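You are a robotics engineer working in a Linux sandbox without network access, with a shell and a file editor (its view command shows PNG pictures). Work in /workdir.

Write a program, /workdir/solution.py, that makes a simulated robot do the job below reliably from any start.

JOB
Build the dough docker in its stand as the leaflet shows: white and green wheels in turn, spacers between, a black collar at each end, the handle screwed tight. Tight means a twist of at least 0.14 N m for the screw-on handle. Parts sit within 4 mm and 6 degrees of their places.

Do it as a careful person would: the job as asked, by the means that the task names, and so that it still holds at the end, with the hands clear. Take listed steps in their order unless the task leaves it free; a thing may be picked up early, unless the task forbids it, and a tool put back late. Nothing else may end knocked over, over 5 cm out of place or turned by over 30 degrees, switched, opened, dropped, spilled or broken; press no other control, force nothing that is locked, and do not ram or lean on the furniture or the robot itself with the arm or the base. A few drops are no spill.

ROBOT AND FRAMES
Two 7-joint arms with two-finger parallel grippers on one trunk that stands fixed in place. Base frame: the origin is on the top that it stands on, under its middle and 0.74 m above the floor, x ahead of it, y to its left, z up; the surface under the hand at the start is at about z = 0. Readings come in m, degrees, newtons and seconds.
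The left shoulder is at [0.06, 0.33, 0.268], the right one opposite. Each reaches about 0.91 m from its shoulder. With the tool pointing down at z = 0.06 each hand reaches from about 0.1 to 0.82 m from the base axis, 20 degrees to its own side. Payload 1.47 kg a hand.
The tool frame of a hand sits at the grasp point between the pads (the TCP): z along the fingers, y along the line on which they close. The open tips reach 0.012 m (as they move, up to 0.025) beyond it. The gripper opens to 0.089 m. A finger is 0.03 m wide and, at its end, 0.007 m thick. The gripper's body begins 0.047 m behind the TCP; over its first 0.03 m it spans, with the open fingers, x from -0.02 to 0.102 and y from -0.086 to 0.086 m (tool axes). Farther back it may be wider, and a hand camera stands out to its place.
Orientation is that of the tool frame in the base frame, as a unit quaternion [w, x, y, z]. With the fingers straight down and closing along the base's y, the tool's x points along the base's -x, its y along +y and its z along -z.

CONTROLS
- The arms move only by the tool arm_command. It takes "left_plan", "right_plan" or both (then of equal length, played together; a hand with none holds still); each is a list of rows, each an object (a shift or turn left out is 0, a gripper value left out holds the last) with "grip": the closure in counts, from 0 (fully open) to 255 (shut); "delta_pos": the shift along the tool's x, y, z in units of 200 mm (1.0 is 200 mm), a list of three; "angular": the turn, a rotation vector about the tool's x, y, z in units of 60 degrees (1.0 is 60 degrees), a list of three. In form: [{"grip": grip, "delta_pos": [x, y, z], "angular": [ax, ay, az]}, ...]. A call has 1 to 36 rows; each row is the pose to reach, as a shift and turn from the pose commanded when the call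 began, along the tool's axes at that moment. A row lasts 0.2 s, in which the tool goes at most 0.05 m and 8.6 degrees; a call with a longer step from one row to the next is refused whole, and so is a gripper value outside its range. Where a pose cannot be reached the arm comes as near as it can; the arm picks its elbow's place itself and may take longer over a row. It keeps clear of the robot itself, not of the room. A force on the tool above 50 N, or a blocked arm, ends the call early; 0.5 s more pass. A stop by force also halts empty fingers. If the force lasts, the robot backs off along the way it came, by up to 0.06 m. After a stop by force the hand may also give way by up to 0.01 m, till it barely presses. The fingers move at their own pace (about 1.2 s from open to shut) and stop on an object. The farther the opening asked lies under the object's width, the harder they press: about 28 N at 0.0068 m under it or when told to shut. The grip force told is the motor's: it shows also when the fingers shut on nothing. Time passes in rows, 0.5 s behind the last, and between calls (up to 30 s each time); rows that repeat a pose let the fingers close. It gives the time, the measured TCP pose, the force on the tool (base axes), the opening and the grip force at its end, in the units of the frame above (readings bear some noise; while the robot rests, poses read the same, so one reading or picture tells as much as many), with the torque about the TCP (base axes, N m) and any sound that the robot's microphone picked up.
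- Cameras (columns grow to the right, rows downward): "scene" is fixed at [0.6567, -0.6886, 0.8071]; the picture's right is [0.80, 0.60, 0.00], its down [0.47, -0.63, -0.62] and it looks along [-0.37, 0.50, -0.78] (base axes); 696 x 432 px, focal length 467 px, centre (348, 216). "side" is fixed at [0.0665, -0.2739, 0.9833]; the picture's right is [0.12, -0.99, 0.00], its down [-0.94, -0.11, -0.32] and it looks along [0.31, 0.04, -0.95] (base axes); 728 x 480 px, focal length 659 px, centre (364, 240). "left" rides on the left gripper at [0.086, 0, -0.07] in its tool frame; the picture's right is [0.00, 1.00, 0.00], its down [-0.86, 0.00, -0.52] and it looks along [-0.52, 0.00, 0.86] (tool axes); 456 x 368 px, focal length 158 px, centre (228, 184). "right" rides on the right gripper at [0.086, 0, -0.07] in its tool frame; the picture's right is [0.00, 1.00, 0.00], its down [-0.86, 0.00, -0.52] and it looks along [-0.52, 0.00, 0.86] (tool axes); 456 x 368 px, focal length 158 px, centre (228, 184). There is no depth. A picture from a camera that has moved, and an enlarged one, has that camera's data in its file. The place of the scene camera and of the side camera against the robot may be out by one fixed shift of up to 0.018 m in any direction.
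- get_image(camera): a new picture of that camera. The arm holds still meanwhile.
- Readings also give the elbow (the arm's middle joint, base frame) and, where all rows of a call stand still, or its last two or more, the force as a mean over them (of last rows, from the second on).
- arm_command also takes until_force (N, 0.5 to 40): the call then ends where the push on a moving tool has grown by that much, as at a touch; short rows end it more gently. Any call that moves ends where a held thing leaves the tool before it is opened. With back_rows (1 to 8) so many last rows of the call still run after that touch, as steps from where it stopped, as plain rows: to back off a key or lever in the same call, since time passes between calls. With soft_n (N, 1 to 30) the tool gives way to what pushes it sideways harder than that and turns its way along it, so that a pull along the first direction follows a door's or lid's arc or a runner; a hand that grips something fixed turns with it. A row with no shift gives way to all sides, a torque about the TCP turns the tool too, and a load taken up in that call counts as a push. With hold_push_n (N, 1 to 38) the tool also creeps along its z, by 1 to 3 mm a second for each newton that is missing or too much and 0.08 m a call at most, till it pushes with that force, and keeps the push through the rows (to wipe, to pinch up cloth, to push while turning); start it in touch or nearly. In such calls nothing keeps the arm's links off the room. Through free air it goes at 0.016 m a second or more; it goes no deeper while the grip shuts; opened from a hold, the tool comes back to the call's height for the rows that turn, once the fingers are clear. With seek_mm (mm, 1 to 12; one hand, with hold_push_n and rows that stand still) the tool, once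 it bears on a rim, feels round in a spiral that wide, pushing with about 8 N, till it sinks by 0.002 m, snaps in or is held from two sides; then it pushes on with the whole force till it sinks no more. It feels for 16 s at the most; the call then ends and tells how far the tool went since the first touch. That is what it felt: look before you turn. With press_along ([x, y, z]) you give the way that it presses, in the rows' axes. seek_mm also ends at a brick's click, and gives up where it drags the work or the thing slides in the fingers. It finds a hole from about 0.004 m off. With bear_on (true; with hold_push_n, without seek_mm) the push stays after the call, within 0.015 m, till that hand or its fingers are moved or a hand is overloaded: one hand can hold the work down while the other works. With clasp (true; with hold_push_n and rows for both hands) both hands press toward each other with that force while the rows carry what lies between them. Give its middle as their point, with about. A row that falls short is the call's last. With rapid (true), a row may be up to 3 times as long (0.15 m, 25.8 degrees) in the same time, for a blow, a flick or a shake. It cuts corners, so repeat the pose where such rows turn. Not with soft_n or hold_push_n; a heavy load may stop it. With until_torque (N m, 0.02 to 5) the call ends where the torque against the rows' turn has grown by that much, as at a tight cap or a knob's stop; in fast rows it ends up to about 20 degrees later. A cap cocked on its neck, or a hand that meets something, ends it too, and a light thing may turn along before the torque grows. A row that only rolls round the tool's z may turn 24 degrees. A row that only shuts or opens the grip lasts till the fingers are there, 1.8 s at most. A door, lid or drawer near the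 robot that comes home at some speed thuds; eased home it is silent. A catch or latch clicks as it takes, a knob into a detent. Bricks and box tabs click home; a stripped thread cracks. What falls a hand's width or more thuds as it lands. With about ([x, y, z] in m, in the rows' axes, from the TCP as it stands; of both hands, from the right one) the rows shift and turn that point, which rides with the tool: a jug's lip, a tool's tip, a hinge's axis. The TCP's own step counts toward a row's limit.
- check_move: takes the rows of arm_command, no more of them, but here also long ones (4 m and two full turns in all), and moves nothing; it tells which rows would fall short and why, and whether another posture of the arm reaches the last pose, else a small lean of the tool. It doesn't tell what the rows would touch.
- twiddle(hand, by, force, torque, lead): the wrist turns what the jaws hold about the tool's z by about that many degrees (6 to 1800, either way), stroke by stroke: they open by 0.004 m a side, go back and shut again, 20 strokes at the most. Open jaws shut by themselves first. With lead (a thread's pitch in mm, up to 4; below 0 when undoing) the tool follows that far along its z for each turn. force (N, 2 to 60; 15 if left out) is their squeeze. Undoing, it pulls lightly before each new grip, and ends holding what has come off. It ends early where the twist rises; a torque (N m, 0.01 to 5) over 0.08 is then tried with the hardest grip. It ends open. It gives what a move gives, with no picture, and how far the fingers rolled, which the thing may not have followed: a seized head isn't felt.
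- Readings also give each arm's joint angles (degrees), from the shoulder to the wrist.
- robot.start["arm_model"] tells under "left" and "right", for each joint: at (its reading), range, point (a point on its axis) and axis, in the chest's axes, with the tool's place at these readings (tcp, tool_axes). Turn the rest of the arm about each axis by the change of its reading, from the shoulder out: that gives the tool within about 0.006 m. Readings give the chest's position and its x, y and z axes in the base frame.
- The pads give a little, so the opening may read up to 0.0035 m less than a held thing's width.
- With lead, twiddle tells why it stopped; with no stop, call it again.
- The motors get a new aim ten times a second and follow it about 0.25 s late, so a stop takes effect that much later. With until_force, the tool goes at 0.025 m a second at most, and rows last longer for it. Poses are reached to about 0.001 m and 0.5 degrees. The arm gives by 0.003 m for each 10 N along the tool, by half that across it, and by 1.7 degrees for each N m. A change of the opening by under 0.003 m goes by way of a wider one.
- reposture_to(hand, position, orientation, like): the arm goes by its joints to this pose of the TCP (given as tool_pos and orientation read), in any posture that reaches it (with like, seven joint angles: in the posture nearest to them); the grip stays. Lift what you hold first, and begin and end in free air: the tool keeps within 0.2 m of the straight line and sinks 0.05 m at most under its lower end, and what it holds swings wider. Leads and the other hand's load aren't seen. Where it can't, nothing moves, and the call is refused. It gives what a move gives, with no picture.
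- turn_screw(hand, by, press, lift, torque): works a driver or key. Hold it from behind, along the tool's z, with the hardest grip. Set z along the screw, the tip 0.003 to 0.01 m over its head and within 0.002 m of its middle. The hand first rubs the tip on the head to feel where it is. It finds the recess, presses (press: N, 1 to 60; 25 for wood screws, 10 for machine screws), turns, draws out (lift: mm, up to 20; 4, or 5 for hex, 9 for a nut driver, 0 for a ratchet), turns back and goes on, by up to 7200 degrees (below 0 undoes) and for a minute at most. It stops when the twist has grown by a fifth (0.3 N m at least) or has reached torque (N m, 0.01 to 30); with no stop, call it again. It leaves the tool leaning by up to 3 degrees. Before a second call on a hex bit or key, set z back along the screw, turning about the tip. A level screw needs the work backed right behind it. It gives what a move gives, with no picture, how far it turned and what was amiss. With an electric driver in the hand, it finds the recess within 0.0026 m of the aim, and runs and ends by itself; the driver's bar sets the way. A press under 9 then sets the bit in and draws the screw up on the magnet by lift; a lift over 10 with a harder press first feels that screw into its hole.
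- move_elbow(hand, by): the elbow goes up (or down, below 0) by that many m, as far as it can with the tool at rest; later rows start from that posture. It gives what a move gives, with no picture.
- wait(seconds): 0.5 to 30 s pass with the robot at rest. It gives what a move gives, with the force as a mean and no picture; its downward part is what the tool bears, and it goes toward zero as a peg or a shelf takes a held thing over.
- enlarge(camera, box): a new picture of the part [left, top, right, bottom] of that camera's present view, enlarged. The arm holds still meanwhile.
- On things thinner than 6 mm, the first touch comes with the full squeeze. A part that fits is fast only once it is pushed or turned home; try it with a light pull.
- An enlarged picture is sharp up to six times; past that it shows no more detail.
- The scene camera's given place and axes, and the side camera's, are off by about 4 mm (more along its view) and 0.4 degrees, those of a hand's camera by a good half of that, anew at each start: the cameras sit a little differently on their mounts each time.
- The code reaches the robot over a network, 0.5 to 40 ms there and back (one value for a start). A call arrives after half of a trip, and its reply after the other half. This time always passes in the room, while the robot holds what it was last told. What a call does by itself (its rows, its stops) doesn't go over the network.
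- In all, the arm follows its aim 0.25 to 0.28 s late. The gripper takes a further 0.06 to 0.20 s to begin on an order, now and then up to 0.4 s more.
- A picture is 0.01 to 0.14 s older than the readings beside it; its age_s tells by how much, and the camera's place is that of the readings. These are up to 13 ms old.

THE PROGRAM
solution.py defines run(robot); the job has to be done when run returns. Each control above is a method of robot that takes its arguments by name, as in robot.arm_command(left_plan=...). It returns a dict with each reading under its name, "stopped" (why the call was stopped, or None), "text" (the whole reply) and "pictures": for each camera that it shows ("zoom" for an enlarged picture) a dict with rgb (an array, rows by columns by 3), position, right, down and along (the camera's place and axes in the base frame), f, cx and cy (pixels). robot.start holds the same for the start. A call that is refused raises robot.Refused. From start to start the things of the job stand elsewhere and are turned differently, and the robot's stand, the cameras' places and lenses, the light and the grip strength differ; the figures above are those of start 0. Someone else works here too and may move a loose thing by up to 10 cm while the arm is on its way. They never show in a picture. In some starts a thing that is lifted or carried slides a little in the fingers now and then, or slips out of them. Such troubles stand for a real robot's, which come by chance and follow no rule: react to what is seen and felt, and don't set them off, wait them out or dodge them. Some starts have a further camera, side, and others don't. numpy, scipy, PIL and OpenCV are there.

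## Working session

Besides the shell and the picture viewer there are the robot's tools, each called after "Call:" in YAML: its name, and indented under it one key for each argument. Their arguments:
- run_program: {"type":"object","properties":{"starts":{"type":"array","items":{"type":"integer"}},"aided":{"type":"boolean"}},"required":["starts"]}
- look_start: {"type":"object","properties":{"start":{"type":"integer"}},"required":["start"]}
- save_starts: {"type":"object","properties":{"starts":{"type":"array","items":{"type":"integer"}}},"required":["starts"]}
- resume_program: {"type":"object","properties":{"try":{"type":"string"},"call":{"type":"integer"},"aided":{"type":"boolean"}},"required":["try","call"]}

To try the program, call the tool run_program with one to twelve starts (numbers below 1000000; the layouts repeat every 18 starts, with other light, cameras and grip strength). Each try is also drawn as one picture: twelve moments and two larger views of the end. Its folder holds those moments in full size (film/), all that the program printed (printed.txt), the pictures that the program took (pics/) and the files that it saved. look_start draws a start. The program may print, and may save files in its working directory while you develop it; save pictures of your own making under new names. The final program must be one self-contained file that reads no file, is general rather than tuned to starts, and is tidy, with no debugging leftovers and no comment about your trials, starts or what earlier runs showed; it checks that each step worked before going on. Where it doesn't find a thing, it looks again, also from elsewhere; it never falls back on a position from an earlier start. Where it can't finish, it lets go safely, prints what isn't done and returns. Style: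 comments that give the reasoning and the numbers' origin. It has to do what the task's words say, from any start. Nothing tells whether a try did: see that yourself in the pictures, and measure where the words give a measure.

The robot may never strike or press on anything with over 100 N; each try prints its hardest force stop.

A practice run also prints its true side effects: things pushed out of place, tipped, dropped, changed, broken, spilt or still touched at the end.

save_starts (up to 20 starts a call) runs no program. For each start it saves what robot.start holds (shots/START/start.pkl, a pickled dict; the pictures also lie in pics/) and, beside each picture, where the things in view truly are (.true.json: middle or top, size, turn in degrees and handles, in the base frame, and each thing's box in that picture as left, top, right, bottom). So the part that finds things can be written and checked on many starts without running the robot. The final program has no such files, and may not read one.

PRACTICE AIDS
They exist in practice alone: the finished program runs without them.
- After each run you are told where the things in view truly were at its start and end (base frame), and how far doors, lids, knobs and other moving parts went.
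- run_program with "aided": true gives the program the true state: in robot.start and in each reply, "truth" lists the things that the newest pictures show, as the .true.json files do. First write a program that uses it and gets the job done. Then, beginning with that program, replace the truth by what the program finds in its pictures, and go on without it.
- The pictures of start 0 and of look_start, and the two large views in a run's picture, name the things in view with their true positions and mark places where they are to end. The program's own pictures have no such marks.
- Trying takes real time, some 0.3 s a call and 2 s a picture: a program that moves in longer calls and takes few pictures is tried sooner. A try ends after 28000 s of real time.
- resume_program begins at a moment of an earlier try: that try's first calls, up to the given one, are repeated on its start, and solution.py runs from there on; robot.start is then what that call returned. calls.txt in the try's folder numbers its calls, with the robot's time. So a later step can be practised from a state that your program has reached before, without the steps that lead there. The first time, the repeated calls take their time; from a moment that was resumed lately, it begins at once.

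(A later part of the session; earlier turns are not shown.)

View /workdir/runs/002_start0/pics/001_zoom.png

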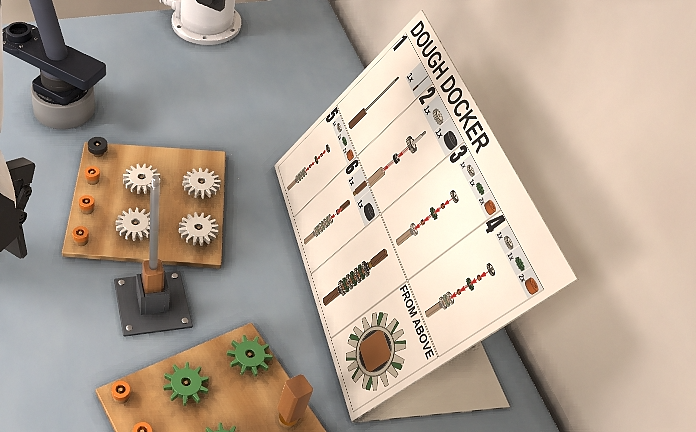

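View /workdir/runs/002_start0/pics/002_zoom.png

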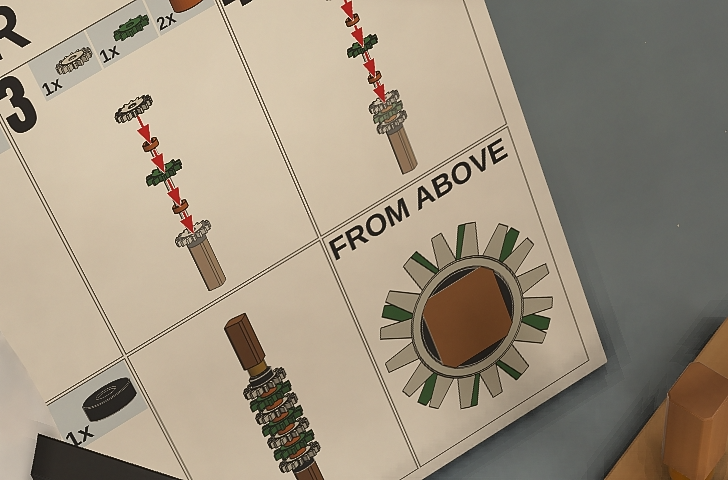

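View /workdir/runs/002_start0/pics/003_zoom.png

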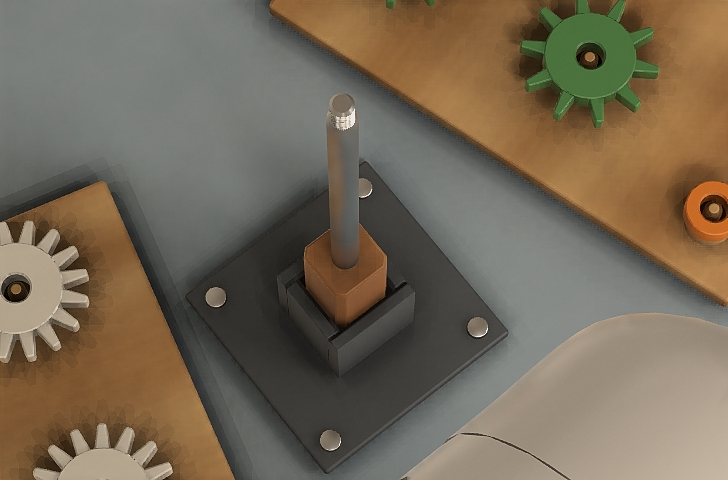

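View /workdir/runs/002_start0/pics/004_zoom.png

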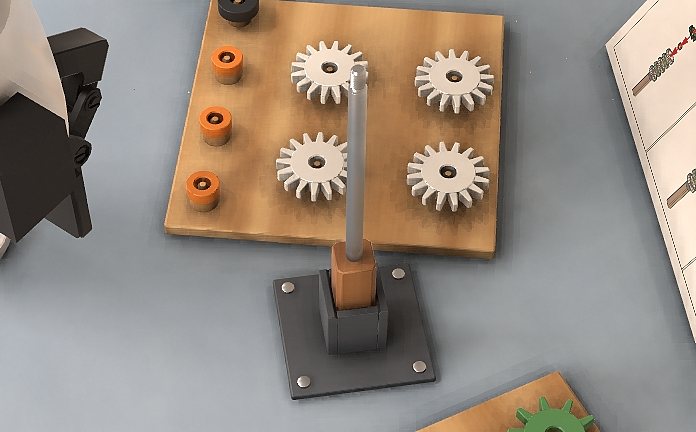

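View /workdir/runs/002_start0/pics/005_zoom.png

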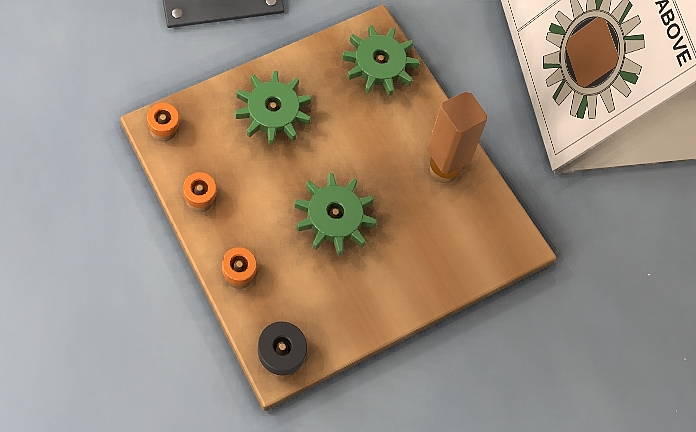

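View /workdir/runs/002_start0/pics/006_zoom.png

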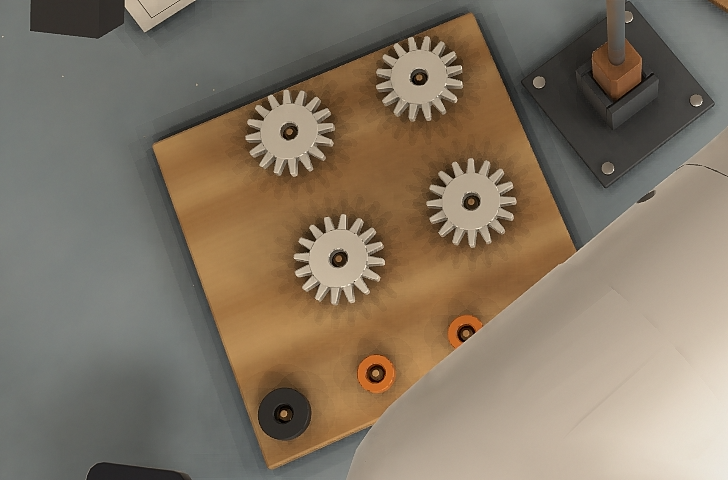

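View /workdir/runs/002_start0/film.png

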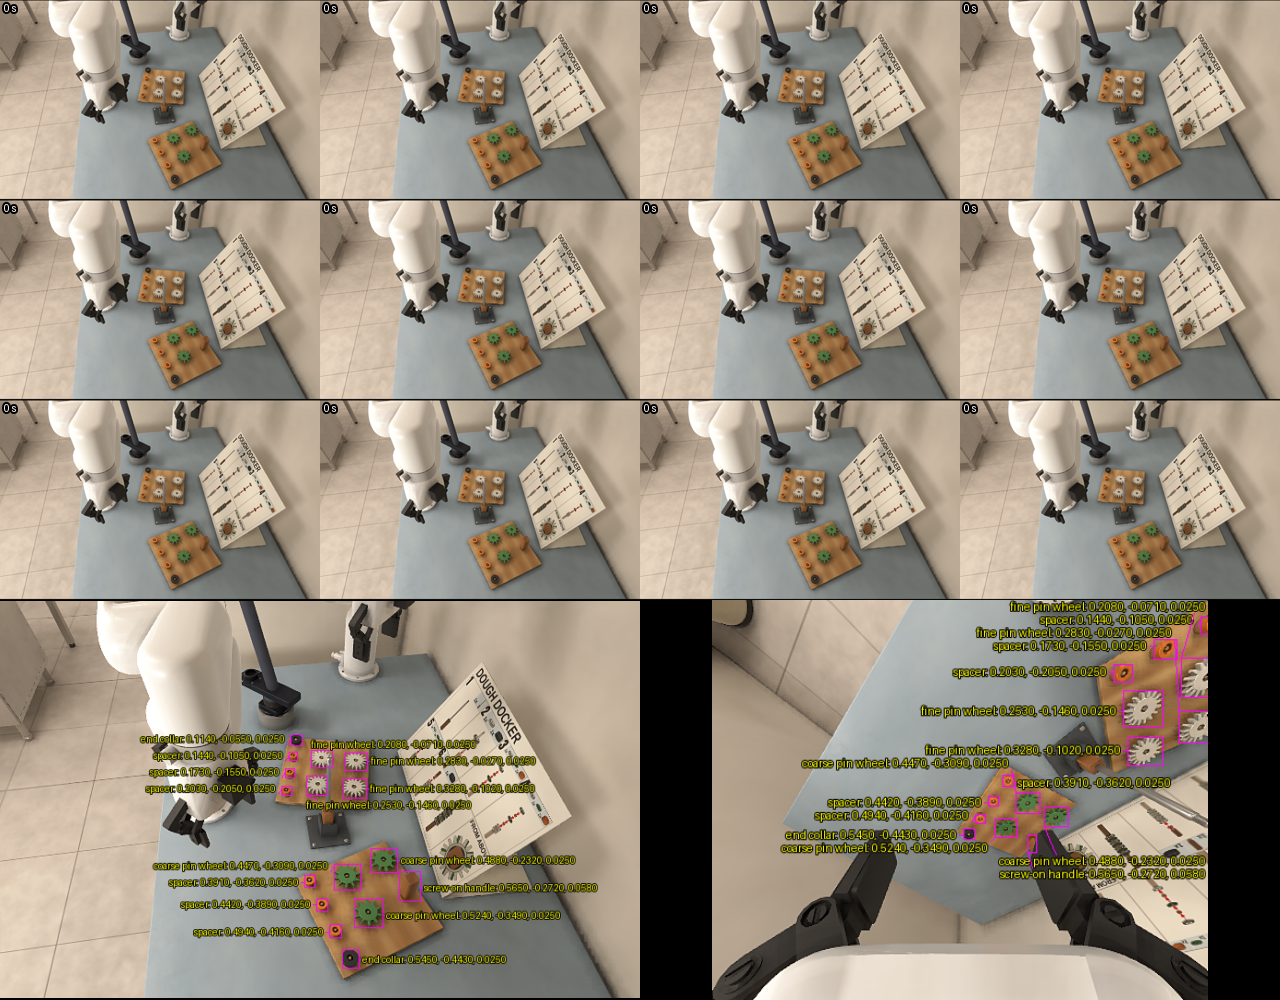

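```bash
cd /workdir; cat > solution.py <<'E'
def run(robot):
    W,H=696/660,432/420
    for x,y in [(450,90),(520,90),(590,120),(420,150),(490,160),(560,190)]:
        pass
    for cam,box in [('scene',[375,50,491,122]),('scene',[450,75,566,147]),('scene',[510,100,626,172]),('scene',[370,105,486,177]),('scene',[370,150,486,222]),('scene',[440,150,556,222]),('scene',[470,200,586,272]),('scene',[290,120,406,240]),('scene',[400,230,516,302])]:
        r=robot.enlarge(camera=cam,box=box)
E
```

```text
(no output)
```

Call:
run_program:
  starts: [7]

```text
start 7: the program ran to its end; ended at 0 s after 9 calls; force stops 0; side effects: none; picture: runs/003_start7/film.png
truly, at the start (base frame, m): end collar middle [0.379, -0.559, 0.025], turned -41.0 degrees; fine pin wheel middle [0.235, -0.003, 0.025], turned -41.0 degrees; spacer middle [0.335, -0.521, 0.025], turned -27.0 degrees; coarse pin wheel middle [0.371, -0.341, 0.025], turned -20.0 degrees; spacer middle [0.292, -0.483, 0.025], turned -13.0 degrees; fine pin wheel middle [0.293, -0.067, 0.025], turned -13.0 degrees; spacer middle [0.248, -0.445, 0.025], turned 1.0 degrees; coarse pin wheel middle [0.38, -0.463, 0.025], turned 8.0 degrees; spacer middle [0.113, -0.107, 0.025], turned 8.0 degrees; fine pin wheel middle [0.17, -0.061, 0.025], turned 15.0 degrees; spacer middle [0.152, -0.15, 0.025], turned 22.0 degrees; coarse pin wheel middle [0.314, -0.407, 0.025], turned 36.0 degrees; spacer middle [0.191, -0.193, 0.025], turned 36.0 degrees; fine pin wheel middle [0.228, -0.126, 0.025], turned 43.0 degrees; end collar middle [0.074, -0.064, 0.025], turned 50.0 degrees; screw-on handle middle [0.437, -0.398, 0.058], turned -41.0 degrees
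truly, at the end (base frame, m): end collar middle [0.379, -0.559, 0.025], turned -41.0 degrees; fine pin wheel middle [0.235, -0.003, 0.025], turned -41.0 degrees; spacer middle [0.335, -0.521, 0.025], turned -27.0 degrees; coarse pin wheel middle [0.371, -0.341, 0.025], turned -20.0 degrees; spacer middle [0.292, -0.483, 0.025], turned -13.0 degrees; fine pin wheel middle [0.293, -0.067, 0.025], turned -13.0 degrees; spacer middle [0.248, -0.445, 0.025], turned 1.0 degrees; coarse pin wheel middle [0.38, -0.463, 0.025], turned 8.0 degrees; spacer middle [0.113, -0.107, 0.025], turned 8.0 degrees; fine pin wheel middle [0.17, -0.061, 0.025], turned 15.0 degrees; spacer middle [0.152, -0.15, 0.025], turned 22.0 degrees; coarse pin wheel middle [0.314, -0.407, 0.025], turned 36.0 degrees; spacer middle [0.191, -0.193, 0.025], turned 36.0 degrees; fine pin wheel middle [0.228, -0.126, 0.025], turned 43.0 degrees; end collar middle [0.074, -0.064, 0.025], turned 50.0 degrees; screw-on handle middle [0.437, -0.398, 0.058], turned -41.0 degrees
```

```bash
cd /workdir; python3 -c "
from PIL import Image
import numpy as np
ims=[np.array(Image.open(f'runs/003_start7/pics/00{i}_zoom.png').convert('RGB')) for i in range(1,10)]
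Image.fromarray(np.vstack([np.hstack(ims[i*3:i*3+3]) for i in range(3)])).save('tmp/a.png')"
```

```text
(no output)
```

View /workdir/tmp/a.png

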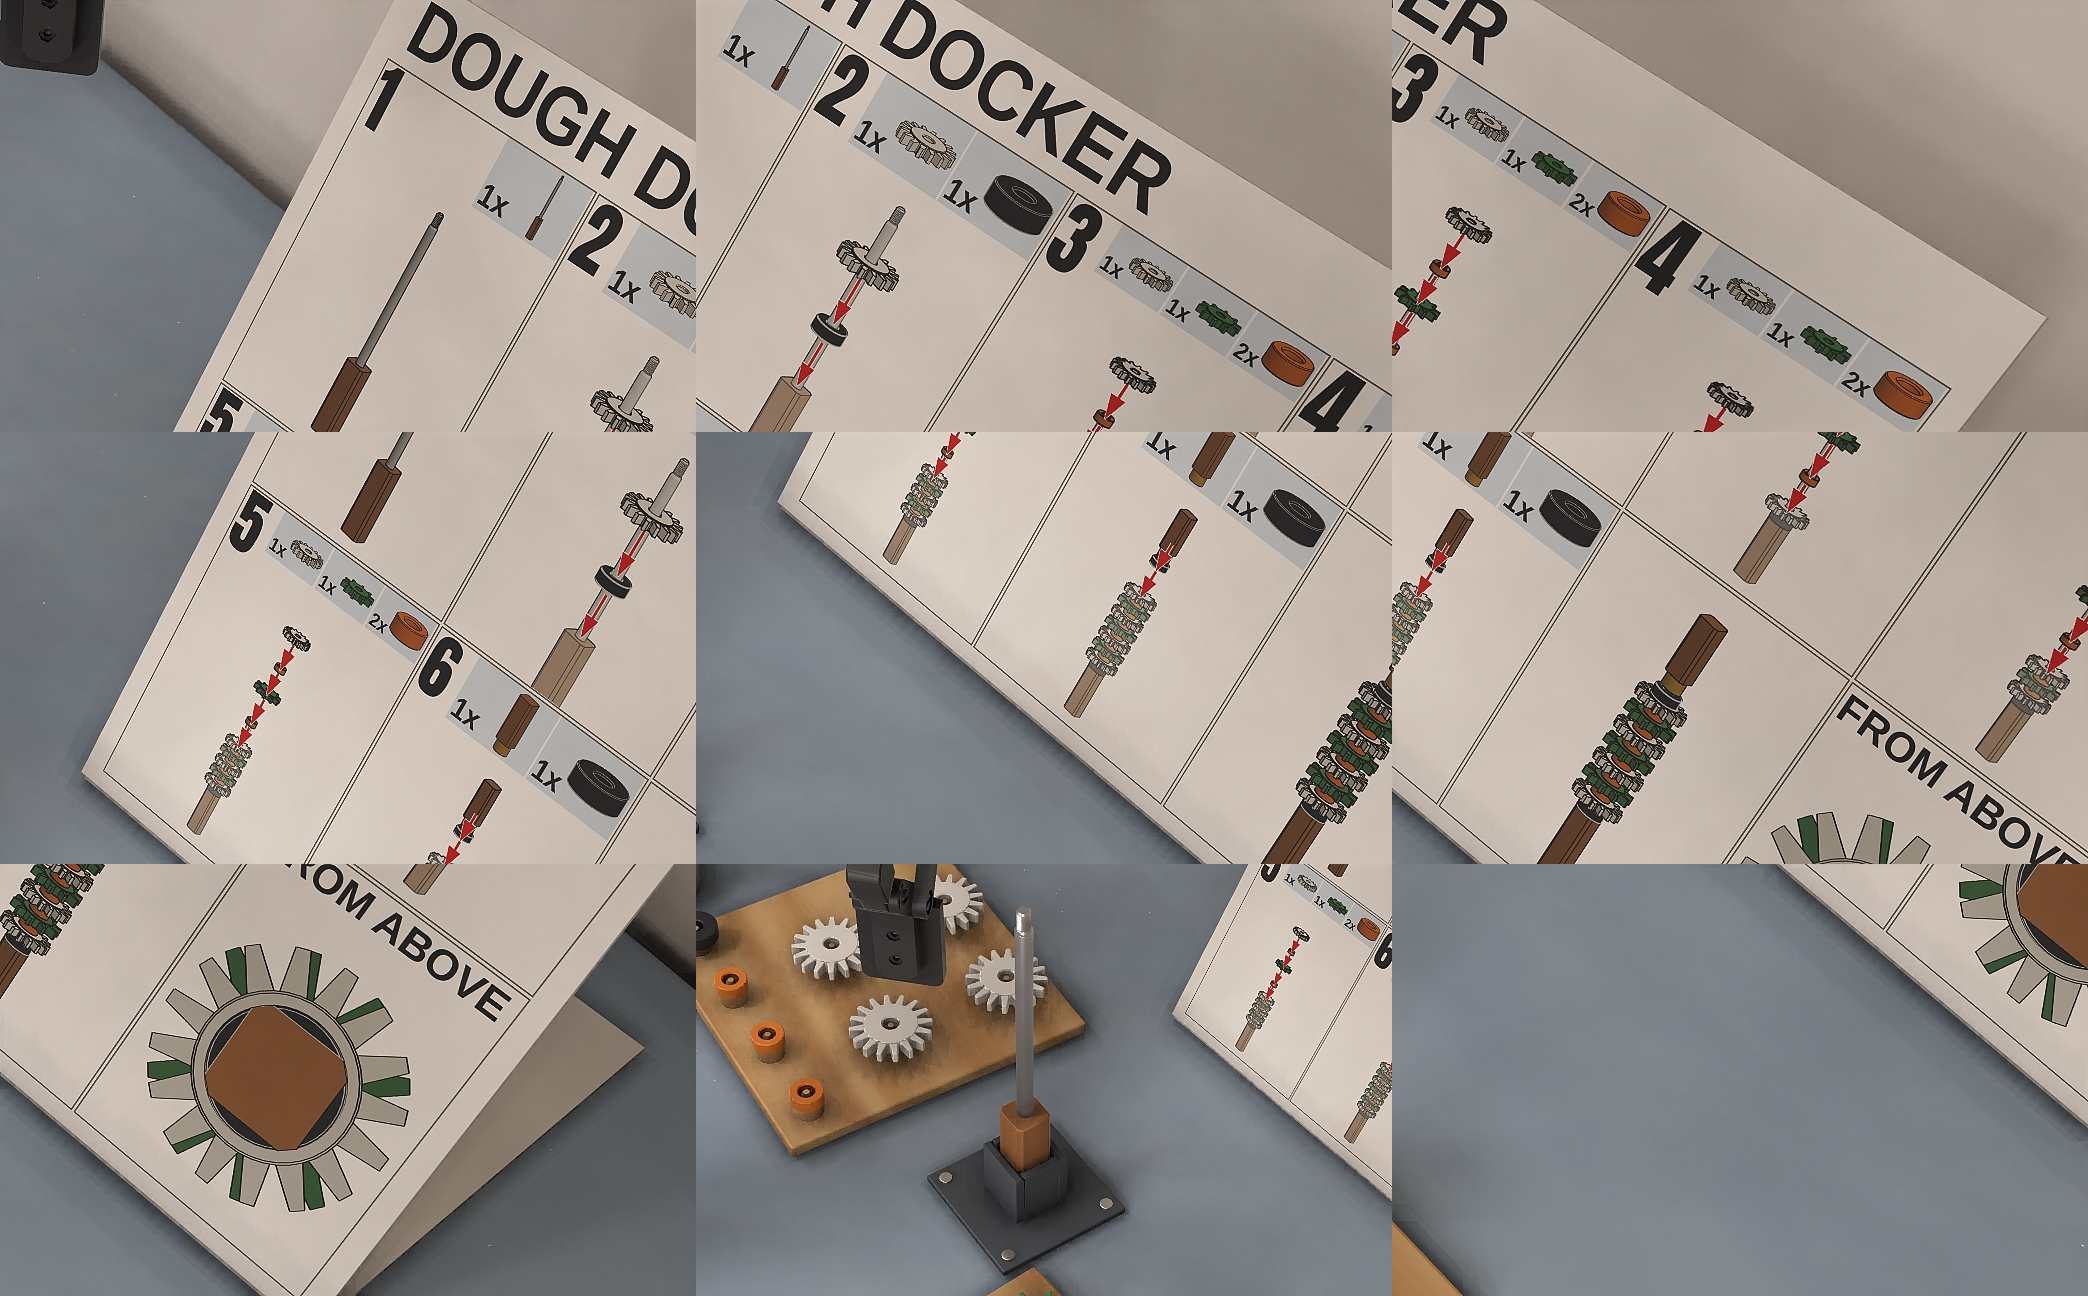

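```bash
cd /workdir; cat > tmp/geo.py <<'E'
import json,numpy as np
def cam(p):
    c=json.load(open(p)); return {k:(np.array(v) if isinstance(v,list) else v) for k,v in c.items()}
def ray(c,u,v):
    d=c['along']+c['right']*(u-c['cx'])/c['f']+c['down']*(v-c['cy'])/c['f']; return c['position'],d/np.linalg.norm(d)
def tri(rs):
    A=sum(np.eye(3)-np.outer(d,d) for o,d in rs); b=sum((np.eye(3)-np.outer(d,d))@o for o,d in rs)
    p=np.linalg.solve(A,b); return p,[np.linalg.norm(np.cross(p-o,d)) for o,d in rs]
def onz(c,u,v,z):
    o,d=ray(c,u,v); return o+d*(z-o[2])/d[2]
def proj(c,p):
    q=np.asarray(p)-c['position']; z=q@c['along']; return np.stack([c['cx']+c['f']*(q@c['right'])/z,c['cy']+c['f']*(q@c['down'])/z],-1)
E
cd tmp; python3 -c "
from geo import *
a=cam('../runs/002_start0/pics/003_zoom.json');b=cam('../runs/002_start0/pics/004_zoom.json')
print(tri([ray(a,342,103),ray(b,359,70)]));print(tri([ray(a,345,256),ray(b,355,253)]))
print(tri([ray(a,215,297),ray(b,398,273)]),tri([ray(a,331,440),ray(b,288,287)]),tri([ray(a,478,327),ray(b,304,381)]))
print(tri([ray(a,105,181),ray(b,495,252)]))
c=cam('../runs/002_start0/pics/001_zoom.json');s=cam('../start0/pics/000_side.json');sc=cam('../start0/pics/000_scene.json')
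print('leaflet',tri([ray(s,381,105),ray(sc,481,323)]),tri([ray(s,163,243),ray(sc,433,168)]))
"
```

```text
(array([ 0.34238575, -0.23667704,  0.23688132]), [np.float64(0.0009394948074069871), np.float64(0.0009394948074070361)])
(array([ 0.342127  , -0.23647618,  0.082465  ]), [np.float64(0.00048665913458579977), np.float64(0.00048665913458586336)])
(array([ 0.34196455, -0.18630103,  0.00870178]), [np.float64(0.001296320168218671), np.float64(0.001296320168218787)]) (array([ 0.29178242, -0.23703998,  0.00789752]), [np.float64(0.0008999404414053748), np.float64(0.0008999404414054535)]) (array([ 0.34248265, -0.28747887,  0.00814703]), [np.float64(0.0006015078433429991), np.float64(0.0006015078433430882)])
(array([ 0.38314573, -0.13730945,  0.01135275]), [np.float64(0.0007718826411646292), np.float64(0.0007718826411645975)])
leaflet (array([ 0.62569748, -0.23706958,  0.01177257]), [np.float64(0.00048160570525103175), np.float64(0.00048160570525087893)]) (array([ 0.34843124,  0.07566805, -0.00628101]), [np.float64(0.004157919004919885), np.float64(0.004157919004919963)])
```

```bash
cd /workdir; cat > tmp/lib0.py <<'E'
import numpy as np, time, pickle
from scipy.spatial.transform import Rotation as Rot
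np.set_printoptions(precision=4,suppress=True,linewidth=200)
def q2R(q): return Rot.from_quat([q[1],q[2],q[3],q[0]]).as_matrix()
def down(yaw,tilt=0):
    R0=np.array([[-1,0,0],[0,1,0],[0,0,-1.]])
    return Rot.from_euler('z',yaw,degrees=True).as_matrix()@R0@Rot.from_euler('y',tilt,degrees=True).as_matrix()
class B:
    def __init__(s,robot): s.r=robot; s.s=dict(robot.start)
    def up(s,r): s.s.update({k:v for k,v in r.items() if k!='pictures'}); s.last=r; return r
    def pose(s,h): return np.array(s.s[h+'_tool_pos']),q2R(s.s[h+'_orientation'])
    def go(s,h,p,R=None,grip=None,step=0.045,hold=0,**kw):
        p0,R0=s.pose(h); R=R0 if R is None else R
        d=R0.T@(np.array(p)-p0); w=Rot.from_matrix(R0.T@R).as_rotvec(degrees=True)
        n=int(max(1,np.ceil(np.linalg.norm(d)/step),np.ceil(np.linalg.norm(w)/8)))
        rows=[dict(delta_pos=(d*k/n/0.2).tolist(),angular=(w*k/n/60).tolist()) for k in range(1,n+1)]
        rows+=[dict(rows[-1]) for _ in range(hold)]
        if grip is not None:
            for r in rows: r['grip']=grip
        t=time.time()
        r=s.up(s.r.arm_command(**{h+'_plan':rows},**kw))
        print('go',h,np.array(p),'->',s.pose(h)[0],'ang err',Rot.from_matrix(R.T@s.pose(h)[1]).as_rotvec(degrees=True).round(2),'F',r[h+'_contact_force'],'open',r[h+'_opening'],r[h+'_finger_force'],'stop',r['stopped'],'t',r['t'],list(r.get('pictures',{})),round(time.time()-t,2))
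        return r
    def grip(s,h,g):
        r=s.up(s.r.arm_command(**{h+'_plan':[dict(grip=g)]}))
        print('grip',g,r[h+'_opening'],r[h+'_finger_force'],r[h+'_contact_force'],r['t']); return r
    def zoom(s,cam,p,size):
        c=s.r.get_image(camera=cam)['pictures'][cam]
        q=np.array(p)-c['position']; z=q@c['along']; u=c['cx']+c['f']*(q@c['right'])/z; v=c['cy']+c['f']*(q@c['down'])/z
        H,W=c['rgb'].shape[:2]; w=size*c['f']/z/2; hh=w*H/W
        box=[int(u-w),int(v-hh),int(u+w),int(v+hh)]
        r=s.r.enlarge(camera=cam,box=box); return r['pictures']['zoom']
E
cat tmp/lib0.py > solution.py; cat >> solution.py <<'E'
def run(robot):
    b=B(robot); A=np.array([0.342,-0.237,0.236])
    r=b.go('left',[0.3,0.25,0.38],down(0))
    print(r['text'])
    r=b.go('right',[0.342,-0.237,0.30],down(0))
    b.go('right',[0.342,-0.237,0.26],down(0))
    b.zoom('right',A,0.05)
    b.zoom('scene',A+[0,0,0.1],0.5)
    b.go('right',[0.342,-0.237,0.27],down(37))
    b.zoom('scene',A+[0,0,0.12],0.5)
    b.go('right',[0.342,-0.237,0.27],down(-53))
    b.zoom('scene',A+[0,0,0.12],0.5)
    for g in [50,100,150,200,255]:
        b.grip('right',g)
    b.zoom('scene',A+[0,0,0.12],0.5)
    b.zoom('right',A,0.05)
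E
```

```text
(no output)
```

Call:
run_program:
  starts: [0]

```text
start 0: the program ran to its end; ended at 17 s after 22 calls; force stops 0; side effects: none; picture: runs/004_start0/film.png
truly, at the start (base frame, m): end collar middle [0.545, -0.443, 0.025], turned -28.0 degrees; fine pin wheel middle [0.283, -0.027, 0.025], turned -52.0 degrees; spacer middle [0.494, -0.416, 0.025], turned -14.0 degrees; coarse pin wheel middle [0.488, -0.232, 0.025], turned -7.0 degrees; spacer middle [0.442, -0.389, 0.025], turned 0.0 degrees; fine pin wheel middle [0.328, -0.102, 0.025], turned -24.0 degrees; spacer middle [0.391, -0.362, 0.025], turned 14.0 degrees; coarse pin wheel middle [0.524, -0.349, 0.025], turned 21.0 degrees; spacer middle [0.144, -0.105, 0.025], turned -3.0 degrees; fine pin wheel middle [0.208, -0.071, 0.025], turned 4.0 degrees; spacer middle [0.173, -0.155, 0.025], turned 11.0 degrees; coarse pin wheel middle [0.447, -0.309, 0.025], turned 49.0 degrees; spacer middle [0.203, -0.205, 0.025], turned 25.0 degrees; fine pin wheel middle [0.253, -0.146, 0.025], turned 32.0 degrees; end collar middle [0.114, -0.055, 0.025], turned 39.0 degrees; screw-on handle middle [0.565, -0.272, 0.058], turned -28.0 degrees
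truly, at the end (base frame, m): end collar middle [0.545, -0.443, 0.025], turned -28.0 degrees; fine pin wheel middle [0.283, -0.027, 0.025], turned -52.0 degrees; spacer middle [0.494, -0.416, 0.025], turned -14.0 degrees; coarse pin wheel middle [0.488, -0.232, 0.025], turned -7.0 degrees; spacer middle [0.442, -0.389, 0.025], turned 0.0 degrees; fine pin wheel middle [0.328, -0.102, 0.025], turned -24.0 degrees; spacer middle [0.391, -0.362, 0.025], turned 14.0 degrees; coarse pin wheel middle [0.524, -0.349, 0.025], turned 21.0 degrees; spacer middle [0.144, -0.105, 0.025], turned -3.0 degrees; fine pin wheel middle [0.208, -0.071, 0.025], turned 4.0 degrees; spacer middle [0.173, -0.155, 0.025], turned 11.0 degrees; coarse pin wheel middle [0.447, -0.309, 0.025], turned 49.0 degrees; spacer middle [0.203, -0.205, 0.025], turned 25.0 degrees; fine pin wheel middle [0.253, -0.146, 0.025], turned 32.0 degrees; end collar middle [0.114, -0.055, 0.025], turned 39.0 degrees; screw-on handle middle [0.565, -0.272, 0.058], turned -28.0 degrees
go left [0.3  0.25 0.38] -> [0.302  0.2493 0.379 ] ang err [ 0.    0.   -0.11] F [0.2, 0.4, -1.3] open 0.0886 0.2 stop None t 2.7 [] 2.18
t: 2.7
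left_tool_pos: [0.302, 0.2493, 0.379]
left_orientation: [0.0, -0.001, 1.0, 0.0]
left_contact_force: [0.2, 0.4, -1.3]
left_torque: [-0.01, 0.0, -0.03]
left_opening: 0.0886
left_finger_force: 0.2
left_joint angles: [44.3, -44.1, -14.9, 126.9, -10.3, 96.1, -147.5]
left_elbow: [-0.0489, 0.4594, 0.5129]
right_tool_pos: [0.3159, -0.4631, 0.2998]
right_orientation: [0.0, 0.0, 1.0, 0.0]
right_contact_force: [-1.7, 0.5, 0.7]
right_torque: [-0.01, 0.0, -0.02]
right_opening: 0.0891
right_finger_force: 0.0
right_joint angles: [-55.8, -41.1, 20.4, 137.7, 13.4, 81.7, 137.9]
right_elbow: [-0.0098, -0.1896, 0.5194]
left joints allow a turn about the tool's z of: [110.0, -360.0]
chest position: [-0.0, -0.0, 0.2682]
chest axes: [[1.0, 0.0, 0.0], [0.0, 1.0, 0.0], [0.0, 0.0, 1.0]]
go right [ 0.342 -0.237  0.3  ] -> [ 0.3403 -0.2367  0.2991] ang err [ 0.11  0.   -0.11] F [0.4, 0.0, -0.1] open 0.0891 0.0 stop None t 4.6 [] 1.33
go right [ 0.342 -0.237  0.26 ] -> [ 0.3427 -0.2386  0.2594] ang err [ 0.    0.23 -0.11] F [0.1, -0.7, -0.5] open 0.0891 0.1 stop None t 5.4 [] 0.68
go right [ 0.342 -0.237  0.27 ] -> [ 0.3438 -0.2363  0.2716] ang err [-0.18 -0.54  0.28] F [0.6, -0.2, 0.6] open 0.0891 0.1 stop None t 7.1 [] 1.07
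go right [ 0.342 -0.237  0.27 ] -> [ 0.3409 -0.2361  0.2694] ang err [ 0.21 -0.36  0.08] F [-0.3, 0.7, 0.0] open 0.0891 0.1 stop None t 11.0 [] 2.96
grip 50 0.0719 0.0 [0.1, -0.2, -0.4] 12.2
grip 100 0.054 0.0 [-0.1, 0.7, -0.4] 13.4
grip 150 0.0369 0.0 [0.1, -0.1, -0.2] 14.7
grip 200 0.019 0.0 [-0.1, 0.9, 0.8] 15.9
grip 255 0.0 22.9 [0.6, 0.0, -0.6] 17.0
```

```bash
cd /workdir; ls runs/004_start0/pics/*.png; cat > tmp/mont.py <<'E'
import sys,numpy as np
from PIL import Image, ImageDraw
out=sys.argv[1]; n=int(sys.argv[2]); fs=sys.argv[3:]
ims=[Image.open(f).convert('RGB') for f in fs]
W=max(i.width for i in ims);H=max(i.height for i in ims)
M=Image.new('RGB',(W*n,H*((len(ims)+n-1)//n)))
for k,i in enumerate(ims):
    ImageDraw.Draw(i).text((2,2),fs[k].split('/')[-1],fill=(255,0,0))
    M.paste(i,(k%n*W,k//n*H))
M.save(out)
E
python3 tmp/mont.py tmp/a.png 3 runs/004_start0/pics/*zoom.png
```

```text
runs/004_start0/pics/000_left.png
runs/004_start0/pics/000_right.png
runs/004_start0/pics/000_scene.png
runs/004_start0/pics/000_side.png
runs/004_start0/pics/005_right.png
runs/004_start0/pics/006_zoom.png
runs/004_start0/pics/007_scene.png
runs/004_start0/pics/008_zoom.png
runs/004_start0/pics/010_scene.png
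runs/004_start0/pics/011_zoom.png
runs/004_start0/pics/013_scene.png
runs/004_start0/pics/014_zoom.png
runs/004_start0/pics/021_scene.png
runs/004_start0/pics/022_zoom.png
runs/004_start0/pics/023_right.png
runs/004_start0/pics/024_zoom.png
```

View /workdir/tmp/a.png

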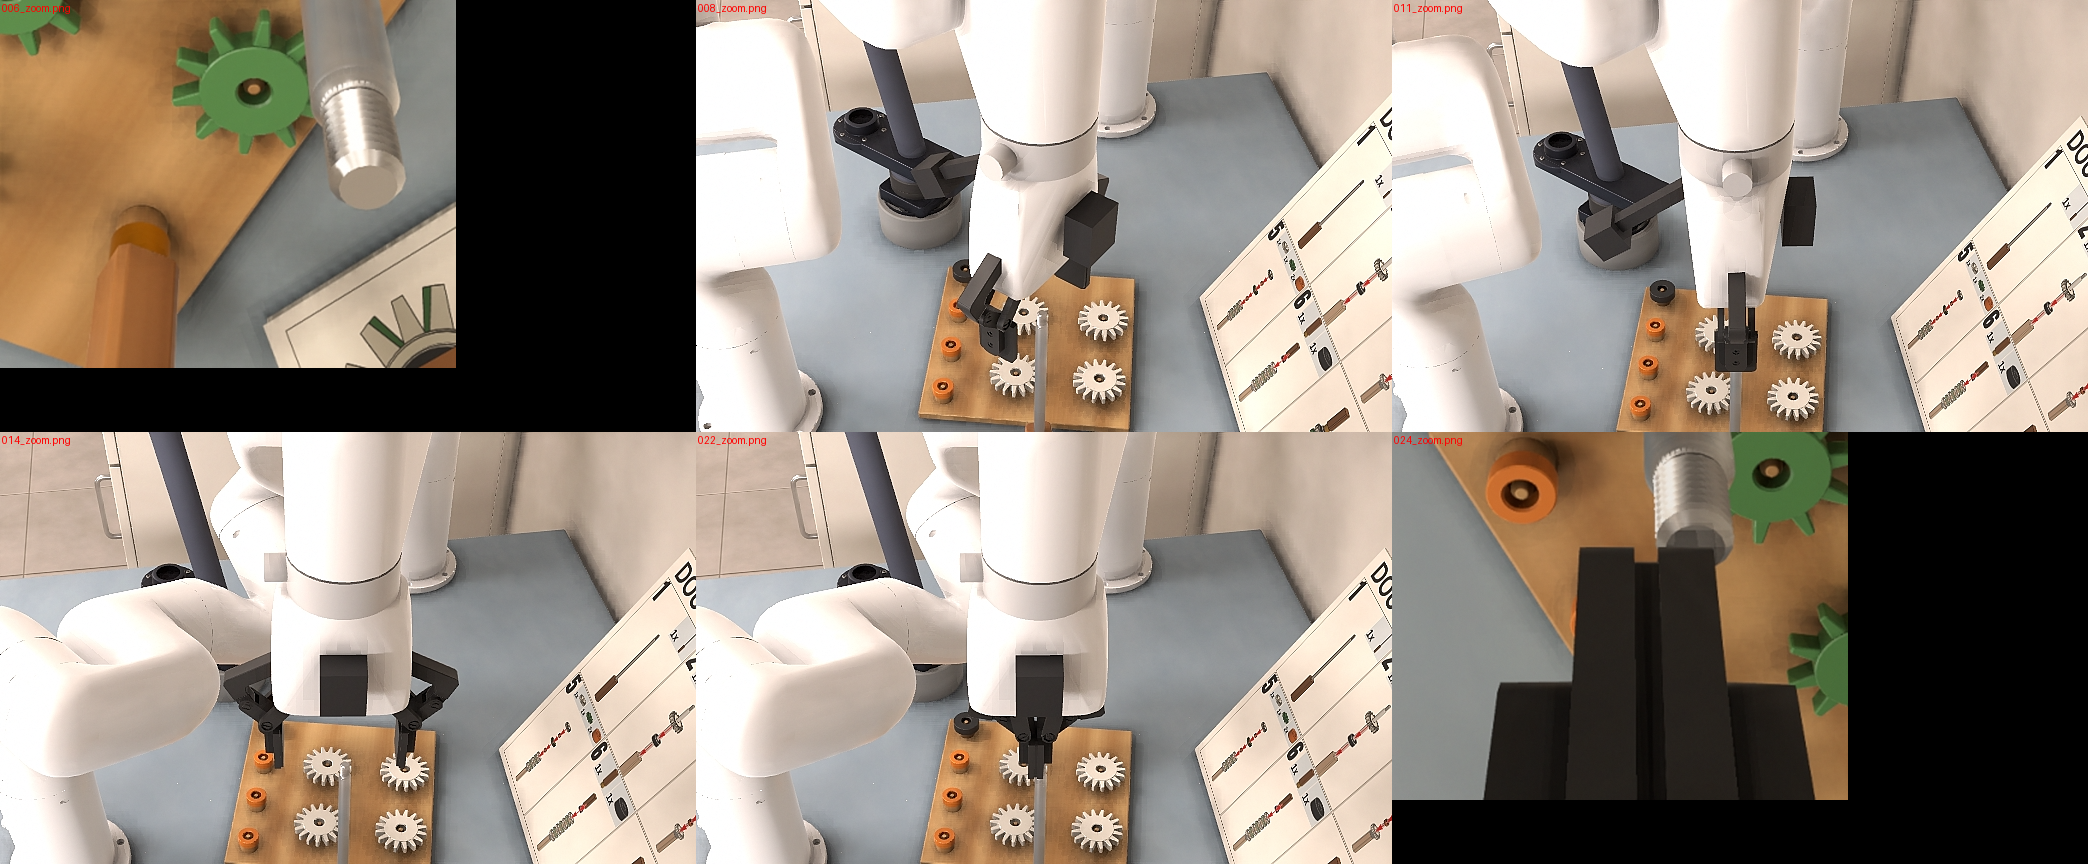

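```bash
cd /workdir; cat > tmp/lib0.py <<'E'
import numpy as np, time, pickle
from scipy.spatial.transform import Rotation as Rot
np.set_printoptions(precision=4,suppress=True,linewidth=200)
def q2R(q): return Rot.from_quat([q[1],q[2],q[3],q[0]]).as_matrix()
def down(yaw,tilt=0):
    R0=np.array([[-1,0,0],[0,1,0],[0,0,-1.]])
    return Rot.from_euler('z',yaw,degrees=True).as_matrix()@R0@Rot.from_euler('y',tilt,degrees=True).as_matrix()
class B:
    def __init__(s,robot):
        s.r=robot; s.s=dict(robot.start); s.cmd={h:s.pose(h) for h in ('left','right')}
    def up(s,r): s.s.update({k:v for k,v in r.items() if k!='pictures'}); s.last=r; return r
    def pose(s,h): return np.array(s.s[h+'_tool_pos']),q2R(s.s[h+'_orientation'])
    def go(s,h,p,R=None,grip=None,step=0.045,hold=0,**kw):
        p0,R0=s.cmd[h]; R=R0 if R is None else R; p=np.array(p,float)
        d=R0.T@(np.array(p)-p0); w=Rot.from_matrix(R0.T@R).as_rotvec(degrees=True)
        n=int(max(1,np.ceil(np.linalg.norm(d)/step),np.ceil(np.linalg.norm(w)/8)))
        rows=[dict(delta_pos=(d*k/n/0.2).tolist(),angular=(w*k/n/60).tolist()) for k in range(1,n+1)]
        rows+=[dict(rows[-1]) for _ in range(hold)]
        if grip is not None:
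            for r in rows: r['grip']=grip
        t=time.time()
        r=s.up(s.r.arm_command(**{h+'_plan':rows},**kw))
        s.cmd[h]=s.pose(h) if r['stopped'] else (p,R)
        print('go',h,np.array(p),'err',((s.pose(h)[0]-p)*1000).round(1),'ang',Rot.from_matrix(R.T@s.pose(h)[1]).as_rotvec(degrees=True).round(2),'F',r[h+'_contact_force'],r[h+'_torque'],'open',r[h+'_opening'],r[h+'_finger_force'],'stop',r['stopped'],'t',r['t'],s.extra(r))
        return r
    def extra(s,r):
        return [l for l in r['text'].split('\n') if not l.startswith(('t:','left_','right_','chest','left joints','right joints'))]
    def grip(s,h,g):
        r=s.up(s.r.arm_command(**{h+'_plan':[dict(grip=g)]}))
        print('grip',g,r[h+'_opening'],r[h+'_finger_force'],r[h+'_contact_force'],r['t'],s.extra(r)); return r
    def zoom(s,cam,p,size):
        if cam in ('left','right'):
            P,R=s.pose(cam)
            c=dict(position=P+R@[0.086,0,-0.07],right=R@[0,1,0],down=R@[-0.8563,0,-0.5165],along=R@[-0.5165,0,0.8563],f=158,cx=228,cy=184); H,W=368,456
        else:
            c=s.r.start['pictures'][cam];H,W=c['rgb'].shape[:2]
        q=np.array(p)-c['position']; z=q@c['along']; u=c['cx']+c['f']*(q@c['right'])/z; v=c['cy']+c['f']*(q@c['down'])/z
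        w=size*c['f']/z/2; hh=w*H/W
        box=[int(u-w),int(v-hh),int(u+w),int(v+hh)]
        r=s.r.enlarge(camera=cam,box=box); return r['pictures']['zoom']
E
cat tmp/lib0.py > solution.py; cat >> solution.py <<'E'
def run(robot):
    b=B(robot); A=np.array([0.342,-0.237,0.236]); h='right'
    b.go('left',[0.3,0.25,0.38],down(0))
    for yaw in (0,-45,-90,45):
        b.go(h,[0.342,-0.237,0.275],down(yaw))
        b.zoom(h,A,0.05)
    b.go(h,[0.342,-0.237,0.275],down(0))
    for d in ([.0005,0,0],[.001,0,0],[.0015,0,0],[.001,0,0],[0,0,0],[0,.0005,0],[0,.001,0],[0,0,0],[0,0,-.005]):
        b.go(h,np.array([0.342,-0.237,0.275])+d)
        b.zoom(h,A,0.05)
    P=np.array([0.545,-0.443,0.025])
    b.go(h,[P[0],P[1],0.28],down(-28),grip=110)
    b.go(h,[P[0],P[1],0.10])
    b.zoom(h,P,0.1)
    b.go(h,[P[0],P[1],0.042],until_force=8)
    b.zoom(h,P,0.06)
    b.grip(h,255)
    b.zoom(h,P,0.06)
    b.zoom('scene',P,0.12)
    b.go(h,[P[0],P[1],0.29])
    b.go(h,[A[0],A[1],0.265],down(0))
    b.zoom(h,A+[0,0,0.008],0.06)
E
```

```text
(no output)
```

Call:
run_program:
  starts: [0]

```text
start 0: the program crashed; ended at 29 s after 33 calls; force stops 0; side effects: none; picture: runs/005_start0/film.png
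truly, at the start (base frame, m): end collar middle [0.545, -0.443, 0.025], turned -28.0 degrees; fine pin wheel middle [0.283, -0.027, 0.025], turned -52.0 degrees; spacer middle [0.494, -0.416, 0.025], turned -14.0 degrees; coarse pin wheel middle [0.488, -0.232, 0.025], turned -7.0 degrees; spacer middle [0.442, -0.389, 0.025], turned 0.0 degrees; fine pin wheel middle [0.328, -0.102, 0.025], turned -24.0 degrees; spacer middle [0.391, -0.362, 0.025], turned 14.0 degrees; coarse pin wheel middle [0.524, -0.349, 0.025], turned 21.0 degrees; spacer middle [0.144, -0.105, 0.025], turned -3.0 degrees; fine pin wheel middle [0.208, -0.071, 0.025], turned 4.0 degrees; spacer middle [0.173, -0.155, 0.025], turned 11.0 degrees; coarse pin wheel middle [0.447, -0.309, 0.025], turned 49.0 degrees; spacer middle [0.203, -0.205, 0.025], turned 25.0 degrees; fine pin wheel middle [0.253, -0.146, 0.025], turned 32.0 degrees; end collar middle [0.114, -0.055, 0.025], turned 39.0 degrees; screw-on handle middle [0.565, -0.272, 0.058], turned -28.0 degrees
truly, at the end (base frame, m): end collar middle [0.545, -0.443, 0.025], turned -28.0 degrees; fine pin wheel middle [0.283, -0.027, 0.025], turned -52.0 degrees; spacer middle [0.494, -0.416, 0.025], turned -14.0 degrees; coarse pin wheel middle [0.488, -0.232, 0.025], turned -7.0 degrees; spacer middle [0.442, -0.389, 0.025], turned 0.0 degrees; fine pin wheel middle [0.328, -0.102, 0.025], turned -24.0 degrees; spacer middle [0.391, -0.362, 0.025], turned 14.0 degrees; coarse pin wheel middle [0.524, -0.349, 0.025], turned 21.0 degrees; spacer middle [0.144, -0.105, 0.025], turned -3.0 degrees; fine pin wheel middle [0.208, -0.071, 0.025], turned 4.0 degrees; spacer middle [0.173, -0.155, 0.025], turned 11.0 degrees; coarse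 pin wheel middle [0.447, -0.309, 0.025], turned 49.0 degrees; spacer middle [0.203, -0.205, 0.025], turned 25.0 degrees; fine pin wheel middle [0.253, -0.146, 0.025], turned 32.0 degrees; end collar middle [0.114, -0.055, 0.025], turned 39.0 degrees; screw-on handle middle [0.565, -0.272, 0.058], turned -28.0 degrees
  0.1] ang [  0.23   0.12 -24.82] F [-0.6, 0.6, 0.2] [-0.01, 0.0, 0.0] open 0.0891 0.0 stop None t 15.7 []
go right [ 0.343 -0.237  0.275] err [-0.6 -0.6  0.1] ang [  0.23   0.12 -24.82] F [0.2, -0.4, 0.1] [-0.01, 0.01, 0.0] open 0.0891 0.1 stop None t 16.5 []
go right [ 0.3435 -0.237   0.275 ] err [-0.6  0.3  0.1] ang [  0.23   0.12 -24.82] F [0.4, -0.1, -0.2] [0.0, 0.02, 0.01] open 0.0891 0.1 stop None t 17.3 []
go right [ 0.343 -0.237  0.275] err [-1.  -0.6  0.1] ang [  0.23   0.   -24.82] F [-1.6, 0.1, 0.1] [-0.01, 0.01, -0.01] open 0.0891 0.1 stop None t 18.1 []
go right [ 0.342 -0.237  0.275] err [ 0.  -0.5  0.1] ang [  0.23   0.12 -24.82] F [0.8, 0.2, -0.4] [-0.02, 0.01, 0.02] open 0.0891 0.1 stop None t 18.9 []
go right [ 0.342  -0.2365  0.275 ] err [-0.6 -0.5  0. ] ang [  0.23   0.12 -24.82] F [-0.5, -1.5, 0.0] [-0.03, 0.02, 0.01] open 0.0891 0.0 stop None t 19.7 []
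go right [ 0.342 -0.236  0.275] err [-0.6 -1.1  0. ] ang [  0.23   0.12 -24.82] F [1.0, -0.9, 0.3] [-0.03, 0.04, -0.05] open 0.0891 0.1 stop None t 20.5 []
go right [ 0.342 -0.237  0.275] err [ 0.3 -0.8  0.9] ang [  0.23   0.12 -24.82] F [0.2, 0.1, -0.3] [-0.01, 0.0, 0.03] open 0.0891 0.1 stop None t 21.3 []
go right [ 0.342 -0.237  0.27 ] err [ 0.  -0.7  0.7] ang [  0.23   0.12 -24.82] F [0.6, 0.2, 0.1] [0.03, 0.03, -0.01] open 0.0891 0.1 stop None t 22.1 []
go right [ 0.545 -0.443  0.28 ] err [ 65.8 105.2   1.5] ang [  0.06   0.22 -25.14] F [0.2, -0.3, -0.7] [0.0, -0.01, -0.01] open 0.0505 0.0 stop None t 24.1 []
go right [ 0.545 -0.443  0.1  ] err [ 66.9 103.4  -0.3] ang [ -0.03  -0.11 -24.56] F [-0.4, 1.1, -0.7] [-0.01, 0.0, 0.01] open 0.0505 0.1 stop None t 25.6 []
go right [ 0.545 -0.443  0.042] err [ 67.8 103.   -0.1] ang [ -0.03  -0.11 -24.56] F [-0.4, 0.3, 0.7] [0.0, 0.01, 0.01] open 0.0505 0.1 stop None t 28.5 []
Traceback (most recent call last):
  File "solution.py", line 56, in run
    b.zoom(h,P,0.06)
    ~~~~~~^^^^^^^^^^
  File "solution.py", line 40, in zoom
    r=s.r.enlarge(camera=cam,box=box); return r['pictures']['zoom']
Refused: -20 is not a number from 0 to 456
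```

```bash
cd /workdir; head -8 runs/005_start0/printed.txt; python3 tmp/mont.py tmp/a.png 4 runs/005_start0/pics/*zoom.png
```

```text
go left [0.3  0.25 0.38] err [ 2.4 -0.9 -0.9] ang [ 0.    0.   -0.11] F [0.2, 0.4, -1.3] [-0.01, 0.0, -0.03] open 0.0886 0.2 stop None t 2.7 []
go right [ 0.342 -0.237  0.275] err [-0.2 -0.6 -0.9] ang [0. 0. 0.] F [-0.3, -0.3, -0.9] [0.0, -0.03, 0.0] open 0.0891 0.0 stop None t 5.2 []
go right [ 0.342 -0.237  0.275] err [ 0.2 -0.6  0.3] ang [ 0.06 -0.15  0.13] F [0.0, 0.1, -0.2] [-0.01, 0.0, 0.0] open 0.0891 0.1 stop None t 7.8 []
go right [ 0.342 -0.237  0.275] err [ 0.  -1.   0.2] ang [  0.16  -0.33 -24.81] F [-0.3, 0.1, -0.5] [-0.01, 0.02, 0.02] open 0.0891 0.1 stop None t 9.2 ["right hand out of reach, approached as far as the arm can: row 4 (row 4: the arm would meet the robot's body; short by 0.0 m and 10.0 degrees)"]
go right [ 0.342 -0.237  0.275] err [ 0.1 -0.5  0.2] ang [ -0.21  -0.09 -24.89] F [0.3, -0.5, 0.5] [0.03, -0.01, -0.02] open 0.0891 0.0 stop None t 13.2 []
go right [ 0.342 -0.237  0.275] err [ 0.  -0.9  0.3] ang [  0.35   0.   -24.71] F [0.6, -0.7, -0.2] [0.0, 0.03, -0.02] open 0.0891 0.1 stop None t 15.0 []
go right [ 0.3425 -0.237   0.275 ] err [ 0.2 -0.4  0.1] ang [  0.23   0.12 -24.82] F [-0.6, 0.6, 0.2] [-0.01, 0.0, 0.0] open 0.0891 0.0 stop None t 15.7 []
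go right [ 0.343 -0.237  0.275] err [-0.6 -0.6  0.1] ang [  0.23   0.12 -24.82] F [0.2, -0.4, 0.1] [-0.01, 0.01, 0.0] open 0.0891 0.1 stop None t 16.5 []
```

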